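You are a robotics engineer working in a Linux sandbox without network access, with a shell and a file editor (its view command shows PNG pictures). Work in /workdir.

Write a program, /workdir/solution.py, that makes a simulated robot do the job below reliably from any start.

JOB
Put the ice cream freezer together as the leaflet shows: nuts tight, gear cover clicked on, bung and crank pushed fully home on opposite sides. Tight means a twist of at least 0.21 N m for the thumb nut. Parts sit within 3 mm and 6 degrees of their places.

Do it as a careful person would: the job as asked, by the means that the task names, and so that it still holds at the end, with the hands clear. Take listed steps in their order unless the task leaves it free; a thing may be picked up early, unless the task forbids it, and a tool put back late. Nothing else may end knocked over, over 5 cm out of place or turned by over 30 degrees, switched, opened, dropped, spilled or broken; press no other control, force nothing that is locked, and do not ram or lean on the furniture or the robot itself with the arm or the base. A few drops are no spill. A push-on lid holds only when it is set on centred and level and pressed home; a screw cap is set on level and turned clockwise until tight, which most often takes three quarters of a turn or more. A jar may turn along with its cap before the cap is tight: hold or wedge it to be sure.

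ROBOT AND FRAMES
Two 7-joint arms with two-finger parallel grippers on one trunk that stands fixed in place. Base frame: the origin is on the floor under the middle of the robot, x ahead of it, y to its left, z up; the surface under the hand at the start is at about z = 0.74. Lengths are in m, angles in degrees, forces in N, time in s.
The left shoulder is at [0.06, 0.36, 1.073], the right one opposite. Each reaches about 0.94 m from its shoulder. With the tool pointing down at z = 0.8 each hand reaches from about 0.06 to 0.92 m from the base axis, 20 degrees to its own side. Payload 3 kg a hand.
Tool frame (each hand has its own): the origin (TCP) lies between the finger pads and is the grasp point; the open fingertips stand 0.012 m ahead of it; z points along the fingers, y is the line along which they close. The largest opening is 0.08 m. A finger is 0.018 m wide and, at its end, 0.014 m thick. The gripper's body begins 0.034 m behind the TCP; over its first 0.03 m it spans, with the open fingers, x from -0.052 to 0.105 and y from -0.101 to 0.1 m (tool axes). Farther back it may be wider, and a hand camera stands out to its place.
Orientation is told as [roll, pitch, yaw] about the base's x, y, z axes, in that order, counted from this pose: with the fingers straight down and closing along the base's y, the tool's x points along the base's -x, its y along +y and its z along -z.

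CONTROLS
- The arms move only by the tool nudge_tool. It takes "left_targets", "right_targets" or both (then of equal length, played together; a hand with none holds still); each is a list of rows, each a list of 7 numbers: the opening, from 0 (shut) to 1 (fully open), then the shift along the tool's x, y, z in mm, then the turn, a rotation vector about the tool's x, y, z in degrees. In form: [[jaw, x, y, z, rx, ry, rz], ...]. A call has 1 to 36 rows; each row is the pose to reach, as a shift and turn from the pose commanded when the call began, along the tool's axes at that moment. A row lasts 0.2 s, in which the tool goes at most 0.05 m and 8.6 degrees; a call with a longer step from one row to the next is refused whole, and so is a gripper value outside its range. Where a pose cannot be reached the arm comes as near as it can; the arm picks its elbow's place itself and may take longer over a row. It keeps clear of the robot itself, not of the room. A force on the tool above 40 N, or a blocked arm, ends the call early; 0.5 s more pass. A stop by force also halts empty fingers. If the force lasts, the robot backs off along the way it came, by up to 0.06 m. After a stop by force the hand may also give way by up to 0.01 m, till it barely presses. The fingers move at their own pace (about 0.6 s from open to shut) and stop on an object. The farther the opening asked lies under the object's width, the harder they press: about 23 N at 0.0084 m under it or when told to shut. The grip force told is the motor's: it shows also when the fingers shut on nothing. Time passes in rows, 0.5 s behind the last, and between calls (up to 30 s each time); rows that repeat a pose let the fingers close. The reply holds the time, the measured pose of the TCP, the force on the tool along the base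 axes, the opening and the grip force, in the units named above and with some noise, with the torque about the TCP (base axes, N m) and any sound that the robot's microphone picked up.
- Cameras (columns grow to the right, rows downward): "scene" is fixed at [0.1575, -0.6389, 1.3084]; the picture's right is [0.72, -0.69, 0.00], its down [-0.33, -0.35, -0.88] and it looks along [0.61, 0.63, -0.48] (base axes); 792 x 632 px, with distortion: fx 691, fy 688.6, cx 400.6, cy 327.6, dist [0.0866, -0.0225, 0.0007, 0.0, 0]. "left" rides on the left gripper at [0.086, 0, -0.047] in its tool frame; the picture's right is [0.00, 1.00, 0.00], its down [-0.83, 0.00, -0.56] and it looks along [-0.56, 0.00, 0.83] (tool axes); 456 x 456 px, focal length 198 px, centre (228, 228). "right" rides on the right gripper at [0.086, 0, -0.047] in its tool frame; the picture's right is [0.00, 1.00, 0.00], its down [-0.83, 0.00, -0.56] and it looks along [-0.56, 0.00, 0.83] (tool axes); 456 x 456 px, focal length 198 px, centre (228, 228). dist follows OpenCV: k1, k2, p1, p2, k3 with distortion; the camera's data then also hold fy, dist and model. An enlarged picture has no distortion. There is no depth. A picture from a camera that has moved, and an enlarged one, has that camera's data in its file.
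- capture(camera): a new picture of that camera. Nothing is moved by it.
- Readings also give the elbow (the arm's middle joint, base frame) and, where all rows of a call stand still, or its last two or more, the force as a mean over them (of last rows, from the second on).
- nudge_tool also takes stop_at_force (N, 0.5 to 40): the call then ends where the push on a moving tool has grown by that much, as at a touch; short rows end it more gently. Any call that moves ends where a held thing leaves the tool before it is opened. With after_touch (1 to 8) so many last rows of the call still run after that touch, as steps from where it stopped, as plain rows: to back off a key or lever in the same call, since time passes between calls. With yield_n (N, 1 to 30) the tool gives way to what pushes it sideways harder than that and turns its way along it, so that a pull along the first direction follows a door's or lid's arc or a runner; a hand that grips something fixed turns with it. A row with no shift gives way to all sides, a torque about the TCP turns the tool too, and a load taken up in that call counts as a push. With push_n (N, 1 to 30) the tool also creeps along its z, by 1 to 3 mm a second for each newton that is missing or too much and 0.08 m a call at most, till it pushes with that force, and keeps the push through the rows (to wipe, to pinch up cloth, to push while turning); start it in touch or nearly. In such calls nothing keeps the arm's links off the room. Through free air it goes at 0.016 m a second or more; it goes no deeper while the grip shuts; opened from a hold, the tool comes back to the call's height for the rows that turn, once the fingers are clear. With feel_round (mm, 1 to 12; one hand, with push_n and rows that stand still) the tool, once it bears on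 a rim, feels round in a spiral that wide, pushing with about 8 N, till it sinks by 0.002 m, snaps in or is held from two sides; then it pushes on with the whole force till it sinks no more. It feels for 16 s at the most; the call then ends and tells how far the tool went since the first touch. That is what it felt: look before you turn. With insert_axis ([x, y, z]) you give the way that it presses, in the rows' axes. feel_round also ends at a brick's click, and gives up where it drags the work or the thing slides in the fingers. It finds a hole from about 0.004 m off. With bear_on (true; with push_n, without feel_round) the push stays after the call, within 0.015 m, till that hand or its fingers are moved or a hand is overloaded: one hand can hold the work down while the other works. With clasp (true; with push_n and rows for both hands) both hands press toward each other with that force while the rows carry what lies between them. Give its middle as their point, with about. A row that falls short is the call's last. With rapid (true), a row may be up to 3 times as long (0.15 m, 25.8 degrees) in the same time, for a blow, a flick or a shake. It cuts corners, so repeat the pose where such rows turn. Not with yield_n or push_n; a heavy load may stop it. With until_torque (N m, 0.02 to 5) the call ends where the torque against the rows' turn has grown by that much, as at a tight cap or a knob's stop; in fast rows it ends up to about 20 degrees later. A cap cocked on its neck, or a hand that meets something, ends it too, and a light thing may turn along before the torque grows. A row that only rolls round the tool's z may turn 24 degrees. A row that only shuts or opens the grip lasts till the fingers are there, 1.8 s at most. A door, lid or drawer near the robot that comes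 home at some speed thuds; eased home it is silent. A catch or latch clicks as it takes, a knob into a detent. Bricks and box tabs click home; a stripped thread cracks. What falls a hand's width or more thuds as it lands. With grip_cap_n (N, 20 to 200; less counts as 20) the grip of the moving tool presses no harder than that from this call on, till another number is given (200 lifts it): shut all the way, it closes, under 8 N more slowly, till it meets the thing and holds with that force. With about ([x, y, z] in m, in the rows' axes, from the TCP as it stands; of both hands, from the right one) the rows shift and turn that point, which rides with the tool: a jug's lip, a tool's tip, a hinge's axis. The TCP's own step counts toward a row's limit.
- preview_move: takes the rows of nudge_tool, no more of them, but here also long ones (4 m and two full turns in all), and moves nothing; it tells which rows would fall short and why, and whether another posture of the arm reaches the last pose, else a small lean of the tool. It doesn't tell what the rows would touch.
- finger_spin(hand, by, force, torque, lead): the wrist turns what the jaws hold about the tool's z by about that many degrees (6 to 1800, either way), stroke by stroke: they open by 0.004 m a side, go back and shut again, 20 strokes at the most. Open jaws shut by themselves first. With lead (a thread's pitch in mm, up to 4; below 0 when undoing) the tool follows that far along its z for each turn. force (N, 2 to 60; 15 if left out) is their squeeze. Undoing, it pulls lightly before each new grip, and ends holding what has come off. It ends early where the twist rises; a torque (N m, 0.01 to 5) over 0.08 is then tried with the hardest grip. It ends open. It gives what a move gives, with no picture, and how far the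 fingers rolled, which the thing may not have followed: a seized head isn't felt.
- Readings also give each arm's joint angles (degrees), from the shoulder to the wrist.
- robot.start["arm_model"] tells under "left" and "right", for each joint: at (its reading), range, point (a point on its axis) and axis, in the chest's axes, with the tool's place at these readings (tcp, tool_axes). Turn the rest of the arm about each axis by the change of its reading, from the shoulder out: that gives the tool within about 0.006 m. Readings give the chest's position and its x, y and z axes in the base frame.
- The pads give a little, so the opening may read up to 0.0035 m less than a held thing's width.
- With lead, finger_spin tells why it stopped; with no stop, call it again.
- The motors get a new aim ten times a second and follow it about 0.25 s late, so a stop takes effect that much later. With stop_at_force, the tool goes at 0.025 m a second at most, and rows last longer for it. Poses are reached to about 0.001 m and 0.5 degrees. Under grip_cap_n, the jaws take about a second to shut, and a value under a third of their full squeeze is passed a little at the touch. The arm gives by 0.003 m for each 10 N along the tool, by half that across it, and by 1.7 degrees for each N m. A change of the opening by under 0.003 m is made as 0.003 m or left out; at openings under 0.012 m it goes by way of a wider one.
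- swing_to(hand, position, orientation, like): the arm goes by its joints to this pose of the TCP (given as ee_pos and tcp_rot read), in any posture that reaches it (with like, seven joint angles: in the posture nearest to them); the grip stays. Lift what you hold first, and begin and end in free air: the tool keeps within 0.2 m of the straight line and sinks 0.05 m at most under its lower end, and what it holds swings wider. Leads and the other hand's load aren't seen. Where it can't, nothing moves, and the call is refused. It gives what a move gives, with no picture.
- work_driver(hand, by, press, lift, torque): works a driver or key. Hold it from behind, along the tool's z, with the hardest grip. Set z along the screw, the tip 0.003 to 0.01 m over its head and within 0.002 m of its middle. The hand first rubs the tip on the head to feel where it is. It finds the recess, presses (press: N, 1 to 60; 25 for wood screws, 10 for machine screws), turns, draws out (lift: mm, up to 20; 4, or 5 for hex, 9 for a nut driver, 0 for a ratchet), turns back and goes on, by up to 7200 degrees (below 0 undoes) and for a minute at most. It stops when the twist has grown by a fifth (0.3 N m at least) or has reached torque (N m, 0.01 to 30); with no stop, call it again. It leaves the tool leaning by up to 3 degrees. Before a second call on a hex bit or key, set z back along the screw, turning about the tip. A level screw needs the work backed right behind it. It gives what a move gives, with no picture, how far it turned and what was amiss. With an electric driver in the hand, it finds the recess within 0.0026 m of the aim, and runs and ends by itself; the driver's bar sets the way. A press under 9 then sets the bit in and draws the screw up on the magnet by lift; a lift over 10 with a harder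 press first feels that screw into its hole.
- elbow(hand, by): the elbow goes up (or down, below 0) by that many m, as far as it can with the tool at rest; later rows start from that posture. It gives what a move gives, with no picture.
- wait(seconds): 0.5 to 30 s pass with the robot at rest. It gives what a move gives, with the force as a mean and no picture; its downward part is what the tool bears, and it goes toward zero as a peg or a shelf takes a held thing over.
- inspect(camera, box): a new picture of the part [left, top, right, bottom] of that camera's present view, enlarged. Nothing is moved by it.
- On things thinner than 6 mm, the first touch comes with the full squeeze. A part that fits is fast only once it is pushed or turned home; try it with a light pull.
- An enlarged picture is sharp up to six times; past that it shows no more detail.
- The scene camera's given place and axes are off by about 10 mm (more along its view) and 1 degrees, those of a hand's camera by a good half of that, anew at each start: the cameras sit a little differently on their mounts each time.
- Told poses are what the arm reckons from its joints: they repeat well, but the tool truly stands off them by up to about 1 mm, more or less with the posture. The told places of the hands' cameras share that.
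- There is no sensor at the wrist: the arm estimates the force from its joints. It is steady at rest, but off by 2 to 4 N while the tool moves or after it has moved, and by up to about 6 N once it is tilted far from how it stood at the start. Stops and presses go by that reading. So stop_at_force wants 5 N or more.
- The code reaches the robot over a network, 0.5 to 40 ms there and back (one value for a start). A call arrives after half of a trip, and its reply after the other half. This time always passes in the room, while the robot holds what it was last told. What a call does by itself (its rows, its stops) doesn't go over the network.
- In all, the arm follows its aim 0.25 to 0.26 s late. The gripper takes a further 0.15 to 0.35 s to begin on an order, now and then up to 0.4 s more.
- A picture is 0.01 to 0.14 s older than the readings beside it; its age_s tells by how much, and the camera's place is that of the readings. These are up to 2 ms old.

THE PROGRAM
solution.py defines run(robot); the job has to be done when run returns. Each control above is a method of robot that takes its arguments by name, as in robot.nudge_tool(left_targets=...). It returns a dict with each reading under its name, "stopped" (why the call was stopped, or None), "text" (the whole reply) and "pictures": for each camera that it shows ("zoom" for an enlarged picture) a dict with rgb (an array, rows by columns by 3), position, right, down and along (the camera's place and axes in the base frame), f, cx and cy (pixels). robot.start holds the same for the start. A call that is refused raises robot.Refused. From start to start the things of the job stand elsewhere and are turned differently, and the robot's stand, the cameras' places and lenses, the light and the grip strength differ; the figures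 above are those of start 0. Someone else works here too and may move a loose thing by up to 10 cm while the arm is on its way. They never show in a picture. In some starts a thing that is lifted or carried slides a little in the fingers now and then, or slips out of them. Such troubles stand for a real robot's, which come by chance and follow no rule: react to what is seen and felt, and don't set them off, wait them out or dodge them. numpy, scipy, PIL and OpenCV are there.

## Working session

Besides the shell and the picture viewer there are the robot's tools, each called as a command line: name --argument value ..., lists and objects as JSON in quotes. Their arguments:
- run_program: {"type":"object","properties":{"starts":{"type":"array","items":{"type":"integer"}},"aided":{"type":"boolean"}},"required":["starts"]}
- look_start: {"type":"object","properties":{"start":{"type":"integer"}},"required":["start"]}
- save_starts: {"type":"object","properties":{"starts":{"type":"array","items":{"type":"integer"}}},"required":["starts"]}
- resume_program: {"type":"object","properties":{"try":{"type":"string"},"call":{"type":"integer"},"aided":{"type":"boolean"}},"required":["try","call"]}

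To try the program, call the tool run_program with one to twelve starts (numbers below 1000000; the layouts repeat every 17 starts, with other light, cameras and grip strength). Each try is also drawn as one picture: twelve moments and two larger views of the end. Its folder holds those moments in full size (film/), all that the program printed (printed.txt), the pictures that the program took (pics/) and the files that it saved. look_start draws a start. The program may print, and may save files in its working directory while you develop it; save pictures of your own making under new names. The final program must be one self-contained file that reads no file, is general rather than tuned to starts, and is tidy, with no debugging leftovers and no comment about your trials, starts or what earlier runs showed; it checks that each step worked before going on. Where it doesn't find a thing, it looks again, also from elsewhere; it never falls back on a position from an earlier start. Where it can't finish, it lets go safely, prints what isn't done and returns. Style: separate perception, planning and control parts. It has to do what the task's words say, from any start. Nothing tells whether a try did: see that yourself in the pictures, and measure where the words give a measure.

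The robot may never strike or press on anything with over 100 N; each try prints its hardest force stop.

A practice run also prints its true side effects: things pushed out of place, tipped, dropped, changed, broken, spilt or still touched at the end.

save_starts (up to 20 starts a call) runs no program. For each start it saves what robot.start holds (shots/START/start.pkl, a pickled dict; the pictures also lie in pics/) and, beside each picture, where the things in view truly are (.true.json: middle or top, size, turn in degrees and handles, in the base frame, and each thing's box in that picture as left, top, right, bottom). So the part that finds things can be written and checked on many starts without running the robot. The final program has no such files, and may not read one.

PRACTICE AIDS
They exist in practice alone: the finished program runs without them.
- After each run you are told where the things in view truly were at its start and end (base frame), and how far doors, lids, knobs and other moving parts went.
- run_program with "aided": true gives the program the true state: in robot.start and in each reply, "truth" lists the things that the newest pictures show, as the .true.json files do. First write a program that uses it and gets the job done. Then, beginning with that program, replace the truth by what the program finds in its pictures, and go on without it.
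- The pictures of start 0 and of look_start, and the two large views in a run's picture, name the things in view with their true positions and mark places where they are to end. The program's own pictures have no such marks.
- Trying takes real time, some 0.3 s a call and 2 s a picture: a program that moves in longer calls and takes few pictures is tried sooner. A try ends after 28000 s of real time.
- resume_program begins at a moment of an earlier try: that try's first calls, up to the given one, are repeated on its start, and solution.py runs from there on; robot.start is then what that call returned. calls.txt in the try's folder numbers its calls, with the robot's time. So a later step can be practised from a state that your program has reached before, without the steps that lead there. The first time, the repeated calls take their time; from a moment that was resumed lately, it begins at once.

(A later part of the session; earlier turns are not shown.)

```bash
cd /workdir/dev; cat p3_*.py | head -330
```

```text
# ----------------------------------------------------------------------------
# Perception: finds the parts in the hand cameras' pictures by colour and edges
# ----------------------------------------------------------------------------

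SIDES = ("left", "right")
TABLE = 0.74
TABLE_AREA = (0.52, 1.10, -0.53, 0.73)
CAMERA = pose((0.086, 0, -0.047), np.c_[Y, unit((-0.827, 0, -0.562)), unit((-0.562, 0, 0.827))])
CAMERA_SIZE, CAMERA_FOCAL = 456, 198.0
MOUNT_SPREAD = np.array([5 * MM] * 3 + [0.01] * 3)
ARM_SPREAD = 0.4 * MM
COLOURS = ("wood", "brass", "green", "red", "steel", "dark")


def spread(xy=0.0, z=0.0, tilt=0.0, yaw=0.0):
    """How far a pose may be off, given in mm and degrees."""
    return np.r_[np.broadcast_to(xy, 2) * MM, z * MM, np.radians(np.broadcast_to(tilt, 2)), np.radians(yaw)] + 1e-6


def lattice(one_way, other_way, reach):
    """Shifts along two directions, 2 mm apart."""
    ticks = np.arange(-reach, reach + MM, 2 * MM)
    return np.array([a * one_way + b * other_way for a in ticks for b in ticks])


def ramp(value, low, high):
    return np.clip((value - low) / (high - low), 0, 1)


@dataclass(eq=False)
class Thing:
    """A part and what is known of its place. It rests on its carrier: the table, a hand or a part.

    It looks the same after a turn by its period (0: any turn). Its mark is a patch of plain colour
    to search for. The edges of a landmark help to place its carrier.
    """

    name: str
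    shape: Shape
    period: float = 0
    mark: tuple = (0, 0, 0)
    mark_radius: float = 0
    mark_colour: str = ""
    rest: np.ndarray = field(default_factory=pose)
    landmark: bool = False
    carrier: object = None
    local: np.ndarray = None

    @property
    def known(self):
        return self.local is not None and getattr(self.carrier, "known", True)

    @property
    def pose(self):
        return self.local if self.carrier is None else self.carrier.pose @ self.local

    @property
    def position(self):
        return self.pose[:3, 3]

    @property
    def spot(self):
        """Where its mark is."""
        return apply(self.pose, np.array(self.mark) * MM)

    @property
    def outline(self):
        return apply(self.pose, np.vstack(self.shape.hulls()))

    @property
    def yaw(self):
        return heading(self.pose @ inverse(self.rest))

    @property
    def holder(self):
        """The side of the hand that holds it, if any."""
        return getattr(self.carrier, "side", None)

    @property
    def kind(self):
        return self.name.split()[-1]

    def put(self, where, carrier=None):
        self.carrier = carrier
        self.local = where if carrier is None else inverse(carrier.pose) @ where

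    def lying(self, x, y, yaw):
        """Its pose on the table, with its mark at x, y."""
        mark = apply(self.rest, np.array(self.mark) * MM)
        return flat(x, y, TABLE, yaw) @ shift(-mark[0], -mark[1]) @ self.rest


def make_things():
    things = [
        Thing("tub", tub_shape(), 360, (0, 0, 120), 70, "wood"),
        Thing("frame", frame_shape(), 360, (0, 0, 12), 34, "green", landmark=True),
        Thing("cover", cover_shape(), 0, (0, 0, 22), 30, "green"),
        Thing("crank", crank_shape(), 360, (60, 0, -72), 12, "red", shift(z=12 * MM) @ turn(X, 90)),
        Thing("block", block_shape(), 90, (0, 0, 21), 42, "wood"),
        Thing("dasher", dasher_shape(), 180, (0, 0, 17), 42, "wood", shift(z=4 * MM)),
        Thing("can", can_shape(), 0, (0, 0, 140), 40, "dark"),
        Thing("lid", lid_shape(), 0, (0, 0, 12), 46, "steel"),
        Thing("gear", gear_shape(), 90, (0, 0, 8), 26, "brass"),
        Thing("bung", bung_shape(), 360, (-4, 0, 16), 11, "wood"),
        Thing("first nut", nut_shape(), 0, (0, 0, 13), 12, "brass"),
        Thing("second nut", nut_shape(), 0, (0, 0, 13), 12, "brass"),
    ]
    for name, side in (("first stud", 1), ("second stud", -1)):
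        things.append(Thing(name, stud_shape(), landmark=True, carrier=things[0], local=shift(y=side * STUD_SPAN * MM)))
    return {thing.name: thing for thing in things}


@dataclass(eq=False)
class Stance:
    """Where the hands stood for some pictures, and how far the camera's arm was truly off."""

    side: str
    tools: dict
    gaps: dict
    offset: np.ndarray = field(default_factory=lambda: np.zeros(3))


class View:
    """One picture, with its colour and edge maps."""

    def __init__(self, picture, stance):
        self.stance, self.side = stance, stance.side
        self.rgb = np.asarray(picture["rgb"])
        axes = Rotation.from_matrix(np.c_[picture["right"], picture["down"], picture["along"]]).as_matrix()
        self.told = pose(picture["position"], axes)
        self.focal, self.centre = picture["f"], np.array([picture["cx"], picture["cy"]]) - 0.5
        self.size = np.array(self.rgb.shape[1::-1])
        self.image = cv2.GaussianBlur(16 * np.sqrt(self.rgb.astype(np.float32) + 4), (0, 0), 0.8)
        self.noise = float(np.median(np.linalg.norm(self.image[::3, 2::3] - self.image[::3, :-2:3], axis=2))) / 2
        self.table_colour = None
        self._colours, self._edges, self._reduced = None, None, {}

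    def reduced(self, factor):
        """The same picture with fewer pixels."""
        if factor <= 1:
            return self
        if factor not in self._reduced:
            size = self.size // factor
            rgb = cv2.resize(self.rgb[:size[1] * factor, :size[0] * factor], size, interpolation=cv2.INTER_AREA)
            cx, cy = (self.centre + 0.5) / factor
            right, down, along, position = self.told[:3].T
            view = View(dict(rgb=rgb, right=right, down=down, along=along, position=position,
                             f=self.focal / factor, cx=cx, cy=cy), self.stance)
            view.table_colour, view.noise = self.table_colour, self.noise
            self._reduced[factor] = view
        return self._reduced[factor]

    def logs(self):
        """Red against green, blue against green, and brightness."""
        v = np.log(cv2.GaussianBlur(self.rgb.astype(np.float32), (0, 0), 0.7) + 6)
        return np.dstack([v[..., 0] - v[..., 1], v[..., 2] - v[..., 1], v.max(2)])

    def colour(self, name):
        if self._colours is None:
            logs = self.logs()
            a, b = logs[..., 0] - self.table_colour[0], logs[..., 1] - self.table_colour[1]
            bare = (abs(a) < 0.04) & (abs(b) < 0.04)
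            light = logs[..., 2] - (np.median(logs[..., 2][bare]) if bare.mean() > 0.05 else self.table_colour[2])
            red = ramp(a + b, 0.3, 0.55)
            grey = ramp(a - b, 0.04, 0.1) * (1 - ramp(a - b, 0.3, 0.45)) * ramp(a, -0.04, 0.0)
            maps = {
                "wood": ramp(a, 0.08, 0.16) * ramp(-b, 0.1, 0.2) * (1 - ramp(-a - b, 0.25, 0.45)) * (1 - red),
                "brass": ramp(a, -0.02, 0.06) * ramp(-b, 0.15, 0.3) * ramp(-a - b, 0.08, 0.22),
                "green": ramp(-a, 0.02, 0.12) * ramp(-b, 0.05, 0.13),
                "red": red,
                "steel": grey * ramp(light, -0.45, -0.15),
                "dark": grey * ramp(-light, 0.1, 0.45),
            }
            maps["brass"] = np.maximum(maps["brass"], 0.5 * ramp(self.rgb[..., :2].min(2), 235, 250))
            self._colours = {key: (255 * value).astype(np.uint8) for key, value in maps.items()}
        return self._colours[name]

    def edge_maps(self):
        """How strong an edge runs near each pixel, for eight directions of its normal."""
        if self._edges is None:
            gx, gy = (cv2.Sobel(self.image, cv2.CV_32F, i, 1 - i, scale=1 / 8) for i in (1, 0))
            xx, xy, yy = (gx * gx).sum(2), (gx * gy).sum(2), (gy * gy).sum(2)
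            angles = np.arange(8) * np.pi / 8
            along = [np.sqrt(np.maximum(c * c * xx + 2 * c * s * xy + s * s * yy, 0))
                     for c, s in zip(np.cos(angles), np.sin(angles))]
            maps = [np.sqrt(ramp(along[k] - along[k - 4], 1.5 * self.noise, 1.5 * self.noise + 14)) for k in range(8)]
            self._edges = np.array([cv2.GaussianBlur(255 * m, (0, 0), 1.2) for m in maps]).astype(np.uint8)
        return self._edges

    def pixels(self, local):
        return local[..., :2] / np.maximum(local[..., 2:], 1e-3) * self.focal + self.centre

    def inside(self, uv, margin=3):
        return ((uv >= margin) & (uv < self.size - 1 - margin)).all(-1)

    def lookup(self, uv):
        at = np.clip(np.rint(uv), 0, self.size - 1).astype(int)
        return at[..., 1], at[..., 0]


@dataclass
class Edges:
    """The edges of one part as measured in one picture."""

    thing: Thing
    view: View
    points: np.ndarray
    pixels: np.ndarray
    normals: np.ndarray
    found: np.ndarray
    scale: float


class Scene:
    """What is known of all parts and of the cameras' true places on the hands."""

    def __init__(self):
        self.things = make_things()
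        self.mounts = {side: np.zeros(6) for side in SIDES}
        self.mount_weight = np.diag(np.tile(MOUNT_SPREAD, 2) ** -2.0)
        self.table_colours = {}

    def __getitem__(self, name):
        return self.things[name]

    def known(self, but=()):
        return [thing for thing in self.things.values() if thing.known and thing not in but]

    def pieces(self, thing):
        """The part and what it carries, each with its pose in the part's frame."""
        carried = {other: other.local for other in self.things.values() if other.carrier is thing}
        return {thing: np.eye(4), **carried}

    def view(self, picture, stance):
        view = View(picture, stance)
        if view.side not in self.table_colours:
            grid = np.mgrid[0.55:0.9:0.005, -0.5:0.7:0.005].reshape(2, -1).T
            uv = self.project(view, np.c_[grid, np.full(len(grid), TABLE)])
            samples = view.logs()[view.lookup(uv[view.inside(uv) & (uv[:, 1] < 0.6 * view.size[1])])]
            self.table_colours[view.side] = np.median(samples, axis=0)
        view.table_colour = self.table_colours[view.side]
        return view

    def camera(self, view):
        return moved(view.told @ twist(self.mounts[view.side]), view.stance.offset)

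    def project(self, view, points):
        return view.pixels(apply(inverse(self.camera(view)), points))

    def tool(self, view, side):
        tool = view.stance.tools[side]
        return moved(tool, view.stance.offset) if side == view.side else tool

    def pose_in(self, view, thing):
        return self.tool(view, thing.holder) @ thing.local if thing.holder else thing.pose

    def solids(self, view, but=()):
        found = [(thing.shape, self.pose_in(view, thing)) for thing in self.known(but)]
        for side in SIDES:
            found.append((hand_shape(round(view.stance.gaps[side], 3), side != view.side), self.tool(view, side)))
        return found

    def visible(self, view, thing, where, points):
        """Which of the part's points show in the picture when it stands there."""
        eye, world = self.camera(view)[:3, 3], apply(where, points)
        seen = view.inside(self.project(view, world))
        pieces = self.pieces(thing)
        for shape, at in [(piece.shape, where @ local) for piece, local in pieces.items()] + self.solids(view, pieces):
            if seen.any():
                back = inverse(at)
                seen[seen] = ~shape.hides(apply(back, world[seen]), apply(back, eye))
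        return seen

    def edge_points(self, view, thing, where):
        eye, found = self.camera(view)[:3, 3], []
        for piece, local in self.pieces(thing).items():
            if piece is thing or piece.landmark:
                points, tangents = piece.shape.edges(apply(inverse(where @ local), eye))
                found.append((apply(local, points), tangents @ local[:3, :3].T))
        points, tangents = map(np.vstack, zip(*found))
        seen = self.visible(view, thing, where, points)
        return points[seen], tangents[seen]

    def face_points(self, view, thing, where):
        points, normals, colours = thing.shape.skin()
        toward = unit(apply(inverse(where), self.camera(view)[:3, 3]) - points)
        facing = np.random.RandomState(0).permutation(np.flatnonzero((toward * normals).sum(1) > 0.3))
        chosen = np.concatenate([facing[colours[facing] == name][:150] for name in COLOURS])
        chosen = chosen[self.visible(view, thing, where, points[chosen])]
        return points[chosen], colours[chosen]

    def normals(self, view, where, points, tangents):
        uv = self.project(view, apply(where, points))
        along = unit(self.project(view, apply(where, points + 0.1 * MM * tangents)) - uv)
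        return uv, np.c_[-along[:, 1], along[:, 0]]

    def scale(self, view, point):
        """Pixels to the metre at that point."""
        return view.focal / max(apply(inverse(self.camera(view)), point)[2], 0.02)

    # Searching

    def seeds(self, thing, views, count, step=4 * MM):
        """The places on the table that best show the colour of the part's mark."""
        x0, x1, y0, y1 = TABLE_AREA
        grid = np.moveaxis(np.mgrid[x0:x1:step, y0:y1:step], 0, -1)
        height = TABLE + apply(thing.rest, np.array(thing.mark) * MM)[2]
        points = np.dstack([grid, np.full(grid.shape[:2], height)])
        total, weight = np.zeros(grid.shape[:2]), np.zeros(grid.shape[:2])
        for view in views:
            covered = np.zeros(view.rgb.shape[:2], np.uint8)
            for shape, at in self.solids(view, but=[thing]):
                for corners in shape.hulls():
                    local = apply(inverse(self.camera(view)) @ at, corners)
                    if (local[:, 2] > 0.01).sum() > 2:
                        hull = cv2.convexHull(view.pixels(local[local[:, 2] > 0.01]).astype(np.int32))
                        cv2.fillConvexPoly(covered, hull, 1)
            uv = self.project(view, points)
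            at = view.lookup(uv)
            usable = view.inside(uv) & (covered[at] == 0)
            total += usable * view.colour(thing.mark_colour)[at] / 255
            weight += usable
        evidence = total / (weight + 0.3)
        radius = thing.mark_radius * MM / step
        evidence = cv2.GaussianBlur(evidence, (0, 0), 0.6 * radius) - 0.5 * cv2.GaussianBlur(evidence, (0, 0), 1.6 * radius)
        found = []
        while len(found) < count and evidence.max() > 0.05:
            at = np.unravel_index(evidence.argmax(), evidence.shape)
```

```bash
cd /workdir/dev; cat p3_*.py | tail -n +331
```

```text
            found.append(grid[at])
            evidence[np.linalg.norm(grid - grid[at], axis=2) < max(thing.mark_radius, 18) * MM] = 0
        return found

    def match(self, thing, views, where, offsets):
        """How well edges and colours fit the part there, for each of the shifts."""
        total, weight = np.zeros(len(offsets)), 0.0
        for view in views:
            view = view.reduced(round(self.scale(view, apply(where, thing.shape.ball()[0])) / 900))
            points, tangents = self.edge_points(view, thing, where)
            if len(points) < 12:
                continue
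            normals = self.normals(view, where, points, tangents)[1]
            bins = np.rint(np.arctan2(normals[:, 1], normals[:, 0]) * 8 / np.pi).astype(int) % 8
            rows, columns = view.lookup(self.project(view, apply(where, points) + offsets[:, None]))
            score = view.edge_maps()[bins, rows, columns].mean(1) / 255
            faces, colours = self.face_points(view, thing, where)
            rows, columns = view.lookup(self.project(view, apply(where, faces) + offsets[:, None]))
            for name in set(colours):
                chosen = colours == name
                score += 0.5 * view.colour(name)[rows[:, chosen], columns[:, chosen]].sum(1) / 255 / len(faces)
            share = len(points) * min(self.scale(view, where[:3, 3]), 1500)
            total, weight = total + share * score, weight + share
        return total / (weight + 1e-9)

    def best_near(self, thing, views, place, reach, yaws):
        """The best pose on the table with the mark within reach of that place, and its score."""
        ticks = np.linspace(-reach, reach, 2 * int(np.clip(reach / (2 * MM), 2, 7)) + 1)
        offsets = np.array([(x, y, 0) for x in ticks for y in ticks])
        scores = np.array([self.match(thing, views, thing.lying(*place, yaw), offsets) for yaw in yaws])
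        i, k = np.unravel_index(scores.argmax(), scores.shape)
        return place + offsets[k, :2], yaws[i], scores[i, k]

    def search_near(self, thing, views, place):
        step = 15 if thing.name == "bung" else 10
        yaws = np.arange(0, thing.period, step) if thing.period else [0]
        place, yaw, _ = self.best_near(thing, views, place, max(0.5 * thing.mark_radius, 10) * MM, yaws)
        yaws = yaw + np.linspace(-0.6, 0.6, 7) * step if thing.period else [0]
        place, yaw, score = self.best_near(thing, views, place, 6 * MM, yaws)
        return thing.lying(*place, yaw), score

    def find(self, thing, views):
        """Searches the whole table for the part; tells whether it was found."""
        thing.put(None)
        best, best_score = None, 0.0
        for place in self.seeds(thing, views, 4):
            where = self.search_near(thing, self.best_views(views, np.r_[place, TABLE], 3), place)[0]
            thing.put(where)
            self.fit({thing: self.on_table(thing)}, views, (3, 2, 1))
            if thing.name == "tub":
                self.count_staves(views)
                self.fit({thing: self.on_table(thing)}, views, (3, 2, 1))
            edges, colour = self.agreement(thing, views)
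            if edges > 0.4 and colour > 0.4 and edges + 0.5 * colour > best_score:
                best, best_score = thing.pose, edges + 0.5 * colour
            thing.put(None)
            if best_score > 1.1:
                break
        thing.put(best)
        return thing.known

    def count_staves(self, views):
        """Turns the tub by whole staves till its lugs and its spout fit best."""
        tub = self["tub"]
        turns = [tub.pose @ turn(Z, 22.5 * k) for k in range(16)]
        tub.put(max(turns, key=lambda where: self.match(tub, views, where, np.zeros((1, 3)))[0]))

    def find_dasher(self, views):
        """Looks for the dasher upright in its block."""
        dasher, block = self["dasher"], self["block"]
        dasher.put(None)
        if block.known:
            views = self.best_views(views, block.position + 0.1 * Z, 3)
            dasher.put(self.search_near(dasher, views, block.position[:2])[0], block)
            self.fit({dasher: spread(xy=1, yaw=10)}, views, (3, 2, 1))
            if self.agreement(dasher, views)[0] < 0.35:
                dasher.put(None)
        return dasher.known

    def confirm(self, thing, views, reach=8 * MM, angle=12):
        """Measures a part on the table anew; tells whether it still lies about where it was."""
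        before, carrier = thing.pose, thing.carrier
        yaws = thing.yaw + (np.arange(-angle, angle + 1, 4) if thing.period else np.zeros(1))
        place, yaw, _ = self.best_near(thing, views, thing.spot[:2], reach, yaws)
        thing.put(thing.lying(*place, yaw), carrier)
        self.fit({thing: self.on_table(thing)}, views, (4, 2.5, 1.5, 0.8), arm_spread=1e-6)
        if not self.shows(thing, views):
            thing.put(before, carrier)
            return False
        return True

    def track(self, thing, views, freedom, turns, offsets):
        """Measures a part near its pose; tells whether it shows there.

        Where it fits poorly, it is also tried at the best of these other poses and shifts.
        """
        def refit(where):
            thing.put(where, thing.carrier)
            self.fit({thing: freedom}, views, (3, 2, 1, 0.6), arm_spread=1e-6)
            return self.agreement(thing, views)[0], thing.pose

        before = thing.pose
        results = [refit(before)]
        if results[0][0] < 0.85:
            scores = np.array([self.match(thing, views, where, offsets) for where in turns])
            i, k = np.unravel_index(scores.argmax(), scores.shape)
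            edges, where = refit(moved(turns[i], offsets[k]))
            results.append((edges - 0.05, where))
        thing.put(max(results, key=lambda result: result[0])[1], thing.carrier)
        if not self.shows(thing, views):
            thing.put(before, thing.carrier)
            return False
        return True

    def track_tub(self, views):
        tub = self["tub"]
        tub.put(tub.lying(*tub.position[:2], tub.yaw))
        turns = [tub.pose @ turn(Z, angle) for angle in (-6, -3, 0, 3, 6)]
        return self.track(tub, views, spread(xy=3, z=1, tilt=0.3, yaw=2), turns, lattice(X, Y, 24 * MM))

    def track_load(self, thing, views):
        """Measures how a part sits between the fingers, where it may have slid or swung."""
        tool = thing.carrier.pose
        turns = [tool @ turn(Y, angle) @ thing.local for angle in range(-30, 31, 6)]
        freedom = spread(xy=(1.5, 0.5), z=1.0, tilt=(1.0, 3.0), yaw=2.0)
        return self.track(thing, views, freedom, turns, lattice(tool[:3, 0], tool[:3, 2], 12 * MM))

    def track_fitted(self, thing, views, way=None):
        """Measures a part on the tub: across its seat and, if its way in is given, along that."""
        freedom = spread(xy=1.5, z=0.3, yaw=4 if thing.period else 0)
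        turns = [thing.pose @ turn(Z, angle) for angle in (range(-42, 45, 6) if 0 < thing.period < 360 else [0])]
        if way is None:
            return self.track(thing, views, freedom, turns, lattice(X, Y, 6 * MM))
        freedom[:3] += 2 * MM * abs(way)
        return self.track(thing, views, freedom, turns, np.outer(np.arange(-30, 3) * MM, way))

    def shows(self, thing, views):
        edges, colour = self.agreement(thing, views)
        return edges > 0.65 or (edges > 0.4 and colour > 0.3)

    def best_views(self, views, point, count):
        showing = [view for view in views if view.inside(self.project(view, point), 12)]
        return sorted(showing, key=lambda view: -self.scale(view, point))[:count]

    @staticmethod
    def on_table(thing):
        return spread(xy=10, yaw=15 if thing.period else 0)

    # Fitting

    def measure(self, view, thing, reach):
        """Finds the part's edges in the picture, at most this many mm from where they are expected."""
        where = self.pose_in(view, thing)
        points, tangents = self.edge_points(view, thing, where)
        if len(points) < 6:
            return None
        uv, normals = self.normals(view, where, points, tangents)
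        scale = self.scale(view, apply(where, points.mean(0)))
        span = int(max(2, reach * MM * scale)) + 1
        steps = np.arange(-span - 1, span + 2)
        profile = 0
        for aside in range(-2, 3):
            at = uv[:, None] + steps[None, :, None] * normals[:, None] + aside * normals[:, None, ::-1] * (1, -1)
            profile = profile + cv2.remap(view.image, at.astype(np.float32), None, cv2.INTER_LINEAR,
                                          borderMode=cv2.BORDER_REPLICATE) / 5
        slope, steps = np.linalg.norm(profile[:, 2:] - profile[:, :-2], axis=2) / 2, steps[2:-2]
        before, here, after = slope[:, :-2], slope[:, 1:-1], slope[:, 2:]
        peak = (here > before) & (here >= after) & (here > 0.7 + 1.5 * view.noise)
        merit = peak * np.sqrt(here) * np.exp(-0.5 * (steps / (0.6 * span)) ** 2)
        at = np.arange(len(points)), merit.argmax(1)
        fine = np.clip(0.5 * (before[at] - after[at]) / (before[at] - 2 * here[at] + after[at] - 1e-6), -0.5, 0.5)
        return Edges(thing, view, points, uv + (steps[at[1]] + fine)[:, None] * normals, normals, merit[at] > 0, scale)

    def misses(self, edges):
        """How far the model's edges lie from the measured ones, in m."""
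        world = apply(self.pose_in(edges.view, edges.thing), edges.points)
        return ((self.project(edges.view, world) - edges.pixels) * edges.normals).sum(1) / edges.scale

    def fit(self, spreads, views, reaches, calibrate=False, arm_spread=ARM_SPREAD):
        """Moves the parts, within their spreads, onto their edges in the pictures.

        A held part moves in its hand's frame. With calibrate, the cameras' mounts are fitted too.
        """
        things, stances = list(spreads), list(dict.fromkeys(view.stance for view in views))
        columns = {thing: 12 + 6 * i + np.arange(6) for i, thing in enumerate(things)}
        columns.update({stance: 12 + 6 * len(things) + 3 * i + np.arange(3) for i, stance in enumerate(stances)})
        columns.update({side: 6 * i + np.arange(6) for i, side in enumerate(SIDES)})
        prior = np.diag(np.concatenate([[1e-7] * 12, *spreads.values(), [arm_spread] * 3 * len(stances)]) ** -2.0)
        if calibrate:
            prior[:12, :12] = self.mount_weight
        gone = np.concatenate([np.zeros(12 + 6 * len(things))] + [stance.offset for stance in stances])
        for reach in reaches:
            measured = [edges for view in views for thing in things if (edges := self.measure(view, thing, reach))]
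            for loosening in (3.0, 1.5, 1.0):
                weight, pull = prior.copy(), -prior @ gone
                for edges in measured:
                    used, jacobian = self.jacobian(edges, columns)
                    miss = self.misses(edges)
                    grain = max(0.15 * MM, 0.4 / edges.scale)
                    trust = edges.found / (1 + (miss / loosening / max(1.5 * grain, reach * MM / 3)) ** 2) ** 2
                    trust /= grain ** 2 * (2 + len(miss) / 30)
                    weight[np.ix_(used, used)] += jacobian.T @ (jacobian * trust[:, None])
                    pull[used] -= jacobian.T @ (trust * miss)
                step = np.linalg.solve(weight, pull)
                gone += step
                for side in SIDES:
                    self.mounts[side] = self.mounts[side] + calibrate * step[columns[side]]
                for stance in stances:
                    stance.offset = stance.offset + step[columns[stance]]
                for thing in things:
                    if thing.holder:
                        thing.local = twist(step[columns[thing]]) @ thing.local
                    else:
                        at = pose(thing.position)
                        thing.put(at @ twist(step[columns[thing]]) @ inverse(at) @ thing.pose, thing.carrier)
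        return np.linalg.inv(np.linalg.inv(weight)[:12, :12])

    def jacobian(self, edges, columns):
        view, thing = edges.view, edges.thing
        camera, where = self.camera(view), self.pose_in(view, thing)
        world = apply(where, edges.points)
        local = apply(inverse(camera), world)
        across = np.c_[edges.normals, -(edges.normals * local[:, :2]).sum(1) / local[:, 2]]
        across *= view.focal / local[:, 2:] / edges.scale
        way = across @ camera[:3, :3].T
        pivot = self.tool(view, thing.holder) if thing.holder else pose(where[:3, 3])
        jacobian = np.c_[way @ pivot[:3, :3], np.cross(world - pivot[:3, 3], way) @ pivot[:3, :3],
                         -across, -np.cross(local, across), -way * (thing.holder != view.side)]
        return np.r_[columns[thing], columns[view.side], columns[view.stance]], jacobian

    def agreement(self, thing, views):
        """The shares of the part's edges and of its faces that the pictures bear out."""
        edge_hits, face_hits = [], []
        for view in views:
            edges = self.measure(view, thing, 1.0)
            if edges:
                near = abs(self.misses(edges)) < max(0.6 * MM, 0.9 / edges.scale)
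                edge_hits.append((edges.found & near, min(edges.scale, 2000)))
                where = self.pose_in(view, thing)
                faces, colours = self.face_points(view, thing, where)
                rows, columns = view.lookup(self.project(view, apply(where, faces)))
                hits = [view.colour(name)[row, column] / 255 for name, row, column in zip(colours, rows, columns)]
                face_hits.append((hits, min(edges.scale, 2000)))
        return tuple(sum(np.sum(hits) * w for hits, w in kind) / (sum(len(hits) * w for hits, w in kind) + 5000)
                     for kind in (edge_hits, face_hits))

    def calibrate(self, things, views):
        """Learns where the cameras truly sit from parts seen in several stances."""
        spreads = {thing: self.on_table(thing) for thing in things}
        self.mount_weight = self.fit(spreads, views, (2, 1, 0.7), calibrate=True)

    def find_tub(self, views):
        """Finds the tub and a first guess of the cameras' mounts; tells whether it was found."""
        tub = self["tub"]
        tub.put(None)
        for place in self.seeds(tub, views, 1):
            showing = self.best_views(views, np.r_[place, TABLE + 0.12], 12)
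            stances = {view.stance: [other for other in showing if other.stance is view.stance] for view in showing}
            poses = [self.search_near(tub, group[:1], place)[0] for group in stances.values()]
            yaws = np.array([heading(where) for where in poses])
            agreeing = abs(wrap(yaws[:, None] - yaws)) < 10
            yaw = yaws[agreeing.sum(1).argmax()]
            places = np.array([self.best_near(tub, group[:1], place, 30 * MM, [yaw])[0] for group in stances.values()])
            tub.put(flat(*np.median(places, axis=0), TABLE, yaw))
            for stance, seen_at in zip(stances, places):
                stance.offset = np.r_[tub.position[:2] - seen_at, 0]
            spreads = {tub: self.on_table(tub)}
            self.fit(spreads, showing, (6, 4, 3, 2), arm_spread=10 * MM)
            self.count_staves(showing)
            self.fit(spreads, showing, (3, 2, 1), calibrate=True)
            if min(self.agreement(tub, showing)) < 0.4:
                tub.put(None)
        return tub.known


def box_round(points, margin=8 * MM):
    """The square of a hand camera's view that holds these points (in its frame); None if none shows."""
    points = points[points[:, 2] > 0.03]
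    uv = points[:, :2] / points[:, 2:] * CAMERA_FOCAL + CAMERA_SIZE / 2
    if not ((uv > 0) & (uv < CAMERA_SIZE)).all(1).any():
        return None
    low, high = np.clip(uv.min(0), 0, CAMERA_SIZE), np.clip(uv.max(0), 0, CAMERA_SIZE)
    half = int(np.clip((high - low).max() / 2 + CAMERA_FOCAL * margin / points[:, 2].mean(), CAMERA_SIZE / 12, CAMERA_SIZE / 2))
    middle = np.clip(np.rint((low + high) / 2), half, CAMERA_SIZE - half)
    return [*(middle - half), *(middle + half)]
```

```bash
cd /workdir/dev; cat p4_*.py p5_*.py
```

```text
# ----------------------------------------------------------------------------
# Planning: what an arm can reach, how far it stays from things, and its ways
# ----------------------------------------------------------------------------

SHOULDERS = {"left": np.array([0.06, 0.36, 1.073]), "right": np.array([0.06, -0.36, 1.073])}
UPPER_ARM, FOREARM, WRIST_OFFSET, HAND_LENGTH = 0.3266, 0.3928, 0.088, 0.207
ROLL_MIDDLE, ROLL_RANGE = -45.0, 164.0
DOWN = pose(axes=np.diag([-1.0, 1.0, -1.0]))
FULL_GAP = 0.08
TUB_FOOT = 0.065


def tool_pose(position, yaw=0.0, pitch=0.0, roll=0.0):
    return pose(position) @ turn(Z, yaw) @ turn(Y, pitch) @ turn(X, roll) @ DOWN


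def aimed_at(point, distance, yaw, pitch=0.0):
    """The tool pose from which the hand's camera looks at the point."""
    axes = tool_pose((0, 0, 0), yaw, pitch)
    return moved(axes, point - apply(axes @ CAMERA, distance * Z))


@dataclass
class Posture:
    """The arm behind a tool pose, with its elbow up."""

    elbow: np.ndarray
    wrist: np.ndarray
    flange: np.ndarray
    slack: float
    swivel: float
    bend: float
    roll: float

    @classmethod
    def of(cls, side, tool):
        shoulder, axis = SHOULDERS[side], tool[:3, 2]
        flange = tool[:3, 3] - HAND_LENGTH * axis
        forearm = unit(unit(flange - shoulder) - 0.3 * Z)
        for _ in range(4):
            across = unit(forearm - (forearm @ axis) * axis)
            wrist = flange - WRIST_OFFSET * across
            span, way = np.linalg.norm(wrist - shoulder), unit(wrist - shoulder)
            ahead = min((UPPER_ARM ** 2 - FOREARM ** 2 + span ** 2) / (2 * span), UPPER_ARM)
            up = unit(Z - way[2] * way)
            elbow = shoulder + ahead * way + np.sqrt(max(UPPER_ARM ** 2 - ahead ** 2, 0)) * up
            link = unit(wrist - elbow)
            forearm = unit(link - 0.215 * unit(up - (up @ link) * link))
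        sideways = np.cross(way, up)
        swivel = np.degrees(np.arctan2(axis @ sideways, axis @ np.cross(forearm, sideways)))
        bend = np.degrees(np.arccos(np.clip(forearm @ axis, -1, 1)))
        roll = np.degrees(np.arctan2(across @ tool[:3, 1], -across @ tool[:3, 0])) * (-1 if side == "left" else 1)
        return cls(elbow, wrist, flange, UPPER_ARM + FOREARM - span, swivel, bend, wrap(roll - ROLL_MIDDLE))

    def possible(self, margin=1.0):
        return (self.slack > 2 * MM + 6 * MM * margin and abs(self.roll) < ROLL_RANGE - 10 * margin
                and self.bend > 6 + 10 * margin and abs(self.swivel) < 130 - 15 * margin)

    @property
    def strain(self):
        return ramp(-self.slack, -0.04, 0) ** 2 + ramp(abs(self.roll), 110, ROLL_RANGE) ** 2 + ramp(-self.bend, -35, -10) ** 2


def distance_to_link(points, a, b):
    share = np.clip((points - a) @ (b - a) / ((b - a) @ (b - a)), 0, 1)
    return np.linalg.norm(points - a - share[:, None] * (b - a), axis=1)


class Surroundings:
    """Everything that one hand has to keep clear of, as points."""

    FAR = 0.04

    def __init__(self, solids):
        self.clouds = []
        for shape, where in solids:
            centre, radius = shape.ball()
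            self.clouds.append((apply(where, shape.skin(6 * MM)[0]), apply(where, centre), radius))

    def near(self, centre, radius):
        clouds = [points for points, middle, size in self.clouds if np.linalg.norm(middle - centre) < size + radius + self.FAR]
        points = np.vstack(clouds + [np.empty((0, 3))])
        return points[np.linalg.norm(points - centre, axis=1) < radius + self.FAR]

    def room_for(self, shape, where):
        centre, radius = shape.ball()
        points = self.near(apply(where, centre), radius)
        return float(np.min(shape.distance(apply(inverse(where), points)), initial=self.FAR))

    def room_for_arm(self, side, tool, gap):
        hand, arm = hand_shape(round(gap, 3)), Posture.of(side, tool)
        body = apply(tool, np.vstack(hand.hulls()[6:]))
        room = min(self.room_for(hand, tool), body[:, 2].min() - TABLE)
        for a, b, radius in ((arm.flange, arm.wrist, 0.06), (arm.wrist, arm.elbow, 0.095)):
            points = self.near((a + b) / 2, np.linalg.norm(b - a) / 2 + radius)
            room = min(room, np.min(distance_to_link(points, a, b), initial=min(a[2], b[2]) - TABLE) - radius)
        return room


def spin_between(start, goal):
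    """How much of the turn from one pose to the other goes about the vertical."""
    _, _, z, w = Rotation.from_matrix(goal[:3, :3] @ start[:3, :3].T).as_quat()
    return wrap(2 * np.degrees(np.arctan2(z, w)))


def upright(tool):
    return tool_pose(tool[:3, 3], spin_between(DOWN, tool))


def sweep(start, goal, step, angle, laps=0):
    """Poses from start to goal: along a line, turning about the vertical and leaning over evenly."""
    spin = spin_between(start, goal) + 360 * laps
    tip = rotation_of(turn(Z, -spin) @ pose(axes=goal[:3, :3] @ start[:3, :3].T))
    way = goal[:3, 3] - start[:3, 3]
    count = max(1, int(np.ceil(max(np.linalg.norm(way) / step, np.hypot(spin, np.linalg.norm(tip)) / angle))))
    return [pose(start[:3, 3] + share * way) @ turn(Z, share * spin) @ turn(tip, share) @ pose(axes=start[:3, :3])
            for share in np.arange(1, count + 1) / count]


def way_between(side, start, goal, step=0.015, angle=4.0):
    """The sweep that turns the way round that the wrist allows."""
    def winding(laps):
        rolls = [Posture.of(side, tool).roll for tool in [start] + sweep(start, goal, 0.1, 30, laps)]
        return abs(np.unwrap(rolls, period=360)).max() + abs(laps)

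    return sweep(start, goal, step, angle, min((0, 1, -1), key=winding))


def lifted(side, tool, height):
    """The tool raised to at least that height, and drawn in as far as the arm needs."""
    tool = moved(tool, max(height - tool[2, 3], 0) * Z)
    inward = unit((SHOULDERS[side] - tool[:3, 3]) * (1, 1, 0))
    return moved(tool, inward * max(15 * MM - Posture.of(side, tool).slack, 0) * 1.2)


def route_corners(side, start, goal):
    """Ways worth trying, the simplest first: straight, lifted, and lifted with the hand upright."""
    yield [start, goal]
    for height in np.arange(min(start[2, 3], goal[2, 3]) + 0.04, 1.27, 0.04):
        first, last = lifted(side, start, height), lifted(side, goal, height)
        yield [start, first, last, goal]
        if max(lean(start @ DOWN), lean(goal @ DOWN)) > 12:
            yield [start, first, lifted(side, upright(first), height), lifted(side, upright(last), height), last, goal]


def plan_route(side, start, goal, gap, load, surroundings):
    """A clear way for the hand and its load, as lists of poses; None if there is none."""
    def room(tool):
        free = surroundings.room_for_arm(side, tool, gap)
        return min(free, surroundings.room_for(load.shape, tool @ load.local)) if load else free

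    ends = [(tool[:3, 3], room(tool)) for tool in (start, goal)]
    least_bend = min([22.0] + [Posture.of(side, tool).bend - 4 for tool in (start, goal)])
    best, best_margin = None, 0.3
    for corners in route_corners(side, start, goal):
        legs = [way_between(side, a, b) for a, b in zip(corners, corners[1:]) if not np.allclose(a, b, atol=1e-4)]
        margin = 1.0
        for tool in itertools.chain(*legs):
            arm = Posture.of(side, tool)
            wanted = min([15 * MM] + [0.7 * free + 0.05 * np.linalg.norm(tool[:3, 3] - end) for end, free in ends])
            margin = min(margin, (room(tool) + MM) / (abs(wanted) + MM)) if arm.possible(0) and arm.bend > least_bend else 0
            if margin <= best_margin:
                break
        else:
            best, best_margin = legs, margin
            if margin == 1.0:
                break
    return best


@dataclass
class Grasp:
    """A tool pose in a part's frame, the part's width there and the opening to come with.

    A makeshift grasp only serves to move the part on the table.
    """

    tool: np.ndarray
    width: float
    opening: float
    cost: float = 0.0
    makeshift: bool = False


def grasps_for(thing):
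    def made(point, yaws, pitches, width, opening, cost=0.0, makeshift=False):
        return [Grasp(inverse(thing.rest) @ tool_pose(np.array(point) * MM, yaw, pitch), width * MM, opening * MM,
                      cost + abs(pitch - pitches[0]) / 20, makeshift) for yaw in yaws for pitch in pitches]

    def round_about(grasps, angles):
        return [replace(grasp, tool=turn(Z, angle) @ grasp.tool) for angle in angles for grasp in grasps]

    anyway, square_on, both_ways = range(0, 360, 15), range(0, 360, 90), (0, 180)
    if thing.kind == "tub":
        return (round_about(made((0, 84, 150), both_ways, (0,), 12, 44), np.arange(16) * 22.5)
                + round_about(made((104, 0, 179), both_ways, (0,), 28, 48, 1), (0, 90, -90)))
    if thing.kind == "can":
        return round_about(made((0, 45.2, 134), both_ways, (0, -12, -24, -34), 4, 20), anyway)
    if thing.kind == "dasher":
        return made((0, 0, 187), square_on, (0, -10, -20, -30), 6.9, 30)
    if thing.kind == "lid":
        return made((0, 0, 31), anyway, (0, -15, 15, -25), 30, 50)
    if thing.kind == "frame":
        return [grasp for x in (50, 62, 76) for grasp in made((x, 0, 22), both_ways, (0, -15, 15), 22, 40, (x - 50) / 20)]
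    if thing.kind == "nut":
        return made((0, 0, 13.5), anyway, (0,), 27, 48) + made((0, 0, 16), anyway, (20, -20, 32), 27, 48, 2, True)
    if thing.kind == "gear":
        return made((0, 0, 23), square_on, (0, -15, 15, -25, 25), 19.2, 36)
    if thing.kind == "cover":
        return made((0, 0, 42), anyway, (0, -12, -24, -32), 24, 46)
    if thing.kind == "bung":
        return made((-13, 0, 16.5), (180,), (40, 34), 20, 40) + made((-9, 0, 15), both_ways, (0, 20, -20, 35), 20, 40, 2, True)
    return made((8, 0, 15), (180,), (0, -10, -20), 24, 42) + made((9, 0, 17), (0,), (10, 20, 0, 30), 24, 42, 1)


def tool_cost(side, tools, gap, surroundings):
    """How awkward these tool poses are; infinite if one is out of reach or lacks room."""
    arms = [Posture.of(side, tool) for tool in tools]
    if not all(arm.possible() for arm in arms):
        return np.inf
    room = min(surroundings.room_for_arm(side, tool, gap) for tool in tools)
    if room < 3 * MM:
        return np.inf
    farthest = max(apply(tool, np.vstack(hand_shape(FULL_GAP).hulls()))[:, 0].max() for tool in tools)
    return 2 * max(arm.strain for arm in arms) + 2 * ramp(-room, -0.02, 0) ** 2 + 50 * max(farthest - 0.93, 0)


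@dataclass
class Choice:
    """A hand and a grasp that bring a part to a goal."""

    side: str
    grasp: Grasp
    goal: np.ndarray
    cost: float


class GraspPlanner:
    """Chooses among a part's grasps in given surroundings."""

    def __init__(self, grasps, surroundings, sides=SIDES):
        self.grasps, self.surroundings, self.sides, self.costs = grasps, surroundings, sides, {}

    def cost(self, side, tool, gap, approach):
        key = side, *np.round(tool[:3].ravel(), 3)
        if key not in self.costs:
            self.costs[key] = tool_cost(side, [tool, moved(tool, approach)], gap, self.surroundings)
        return self.costs[key]

    def choose(self, start, goals, approach=0.04 * Z):
        """The best way to bring the part from the start to one of the goals; None if there is none."""
        best, least = None, np.inf
        for side, grasp in itertools.product(self.sides, self.grasps if goals else []):
            tool = start @ grasp.tool
            base = grasp.cost + 3 * abs(tool[1, 3] - SHOULDERS[side][1])
            if base < least and (base := base + self.cost(side, tool, grasp.opening, 0.04 * Z)) < least:
                for goal in goals:
                    total = base + apart(tool, goal @ grasp.tool)[1] / 300
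                    if total < least and (total := total + self.cost(side, goal @ grasp.tool, grasp.width + 0.012, approach)) < least:
                        best, least = Choice(side, grasp, goal, total), total
        return best


def free_places(thing, taken):
    """Places for the part on the table, within easy reach and away from the taken points; the nearest first."""
    grid = np.mgrid[0.55:0.8:0.02, -0.46:0.64:0.02].reshape(2, -1).T
    size = np.linalg.norm((thing.outline - thing.spot)[:, :2], axis=1).max()
    room = cKDTree(taken[:, :2]).query(grid)[0] - size
    usable = (room > 0.015) & (grid[:, 0] - size > TABLE_AREA[0] + 0.02)
    merit = np.linalg.norm(grid - thing.spot[:2], axis=1) - 3 * np.minimum(room, 0.05)
    return [grid[i] for i in np.argsort(merit) if usable[i]]


def drag_twist(start, goal, hold):
    """The twist on a grip that drags the tub from start to goal, as a lever of its friction."""
    spin, way = np.radians(spin_between(start, goal)), goal[:3, 3] - start[:3, 3]
    levers = [np.cross(where[:3, :3] @ hold[:3, 3], way)[2] for where in [start] + sweep(start, goal, 0.04, 20)]
    return np.abs(TUB_FOOT ** 2 * spin - np.array(levers)).max() / np.hypot(np.linalg.norm(way), TUB_FOOT * spin)


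# ----------------------------------------------------------------------------
# Control: moves the hands and takes pictures
# ----------------------------------------------------------------------------

class Trouble(Exception):
    """Something went otherwise than planned."""


class Rig:
    """The robot with its newest readings."""

    def __init__(self, robot):
        self.robot, self.reading = robot, robot.start
        self.hands = {side: Hand(self, side) for side in SIDES}
        self.clicks = 0

    def act(self, control, **arguments):
        """Runs a control; tells why it stopped early, if it did."""
        try:
            self.reading = getattr(self.robot, control)(**arguments)
        except self.robot.Refused as refusal:
            raise Trouble(f"{control} was refused: {refusal}") from None
        self.clicks += sum("click" in line or "snap" in line for line in self.reading["text"].splitlines() if line.startswith("heard"))
        return self.reading["stopped"]

    def stance(self, side):
        return Stance(side, {key: hand.pose for key, hand in self.hands.items()},
                      {key: hand.gap for key, hand in self.hands.items()})

    def picture(self, side, box=None):
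        if box is None:
            return self.robot.capture(camera=side)["pictures"][side]
        return self.robot.inspect(camera=side, box=[int(round(edge)) for edge in box])["pictures"]["zoom"]


class Hand:
    """One arm with its gripper."""

    def __init__(self, rig, side):
        self.rig, self.side = rig, side
        self.opening, self.held_width = FULL_GAP, 0.0

    def read(self, name):
        return self.rig.reading[f"{self.side}_{name}"]

    @property
    def pose(self):
        return tool_pose(self.read("ee_pos"), *self.read("tcp_rot")[::-1])

    @property
    def gap(self):
        return self.read("finger_gap")

    @property
    def slipped(self):
        """Whether the jaws have shut where they held something."""
        return self.gap < self.held_width / 2

    @property
    def twist(self):
        """The torque on the tool against a turn about its z."""
        return -float(self.pose[:3, 2] @ self.read("wrist_torque"))

    @property
    def wound(self):
        """How far the wrist is turned about the tool's z from the middle of its range."""
        return (self.read("joint angles")[6] - ROLL_MIDDLE) * (1 if self.side == "right" else -1)

    def play(self, rows, **options):
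        """Plays rows of shift (mm) and turn; tells why the call stopped, if it did."""
        targets = [[self.opening / FULL_GAP, *map(float, row)] for row in rows]
        stopped = self.rig.act("nudge_tool", **{f"{self.side}_targets": targets}, **options)
        if self.slipped:
            raise Trouble(f"the load slipped out of the {self.side} hand")
        return stopped

    def follow(self, poses, **options):
        while poses:
            steps = [inverse(self.pose) @ tool for tool in poses[:36]]
            steps = list(itertools.takewhile(lambda step: np.linalg.norm(rotation_of(step)) < 165, steps))
            if stopped := self.play([np.r_[step[:3, 3] / MM, rotation_of(step)] for step in steps], **options):
                return stopped
            distance, angle = apart(self.pose, poses[len(steps) - 1])
            if distance > 0.015 or angle > 5:
                raise Trouble(f"the {self.side} arm fell short")
            poses = poses[len(steps):]
        return None

    def move(self, goal, step=0.02, angle=6.0, **options):
        return self.follow(sweep(self.pose, goal, step, angle), **options)

    def shift_by(self, offset, step=0.02, **options):
        return self.move(moved(self.pose, offset), step, **options)

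    def set_jaws(self, opening):
        if opening != self.opening:
            self.opening, self.held_width = opening, 0.0
            self.play(np.zeros((2, 6)))

    def take_hold(self, width):
        """Shuts the jaws; tells whether they met something about that wide."""
        self.set_jaws(0.0)
        if max(width - 4.5 * MM, MM) < self.gap < width + 2.5 * MM:
            self.held_width = self.gap
        return self.held_width > 0

    def roll(self, degrees, opening, step=24.0, lead=0.0, **options):
        """Sets the jaws and turns the hand about its axis, going ahead by the lead for each turn."""
        self.opening, count = opening, max(int(np.ceil(abs(degrees) / step)), 1)
        angles = np.r_[0, 0, np.arange(1, count + 1) / count * degrees]
        return self.play([(0, 0, lead / MM * angle / 360, 0, 0, angle) for angle in angles], **options)

    def feel_for_hole(self, way):
        """Feels round with the load, pushing it along the way, till it sinks in."""
        axis = [float(part) for part in self.pose[:3, :3].T @ way]
        self.play(np.zeros((2, 6)), push_n=9, feel_round=3, insert_axis=axis)

    def press(self, point, way, force):
        """Presses on the point with the fingertips, along the way; tells whether the force was reached."""
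        corners = np.array([(9, 0, 12), (-9, 0, 12)]) * MM @ self.pose[:3, :3].T
        touching = pose(point - max(corners, key=lambda corner: corner @ way), self.pose[:3, :3])
        self.move(moved(touching, -6 * MM * way), step=0.008)
        stopped = self.move(moved(touching, 0.046 * way), step=1.5 * MM, stop_at_force=force)
        self.shift_by(-0.02 * way, step=0.008)
        return bool(stopped)
```

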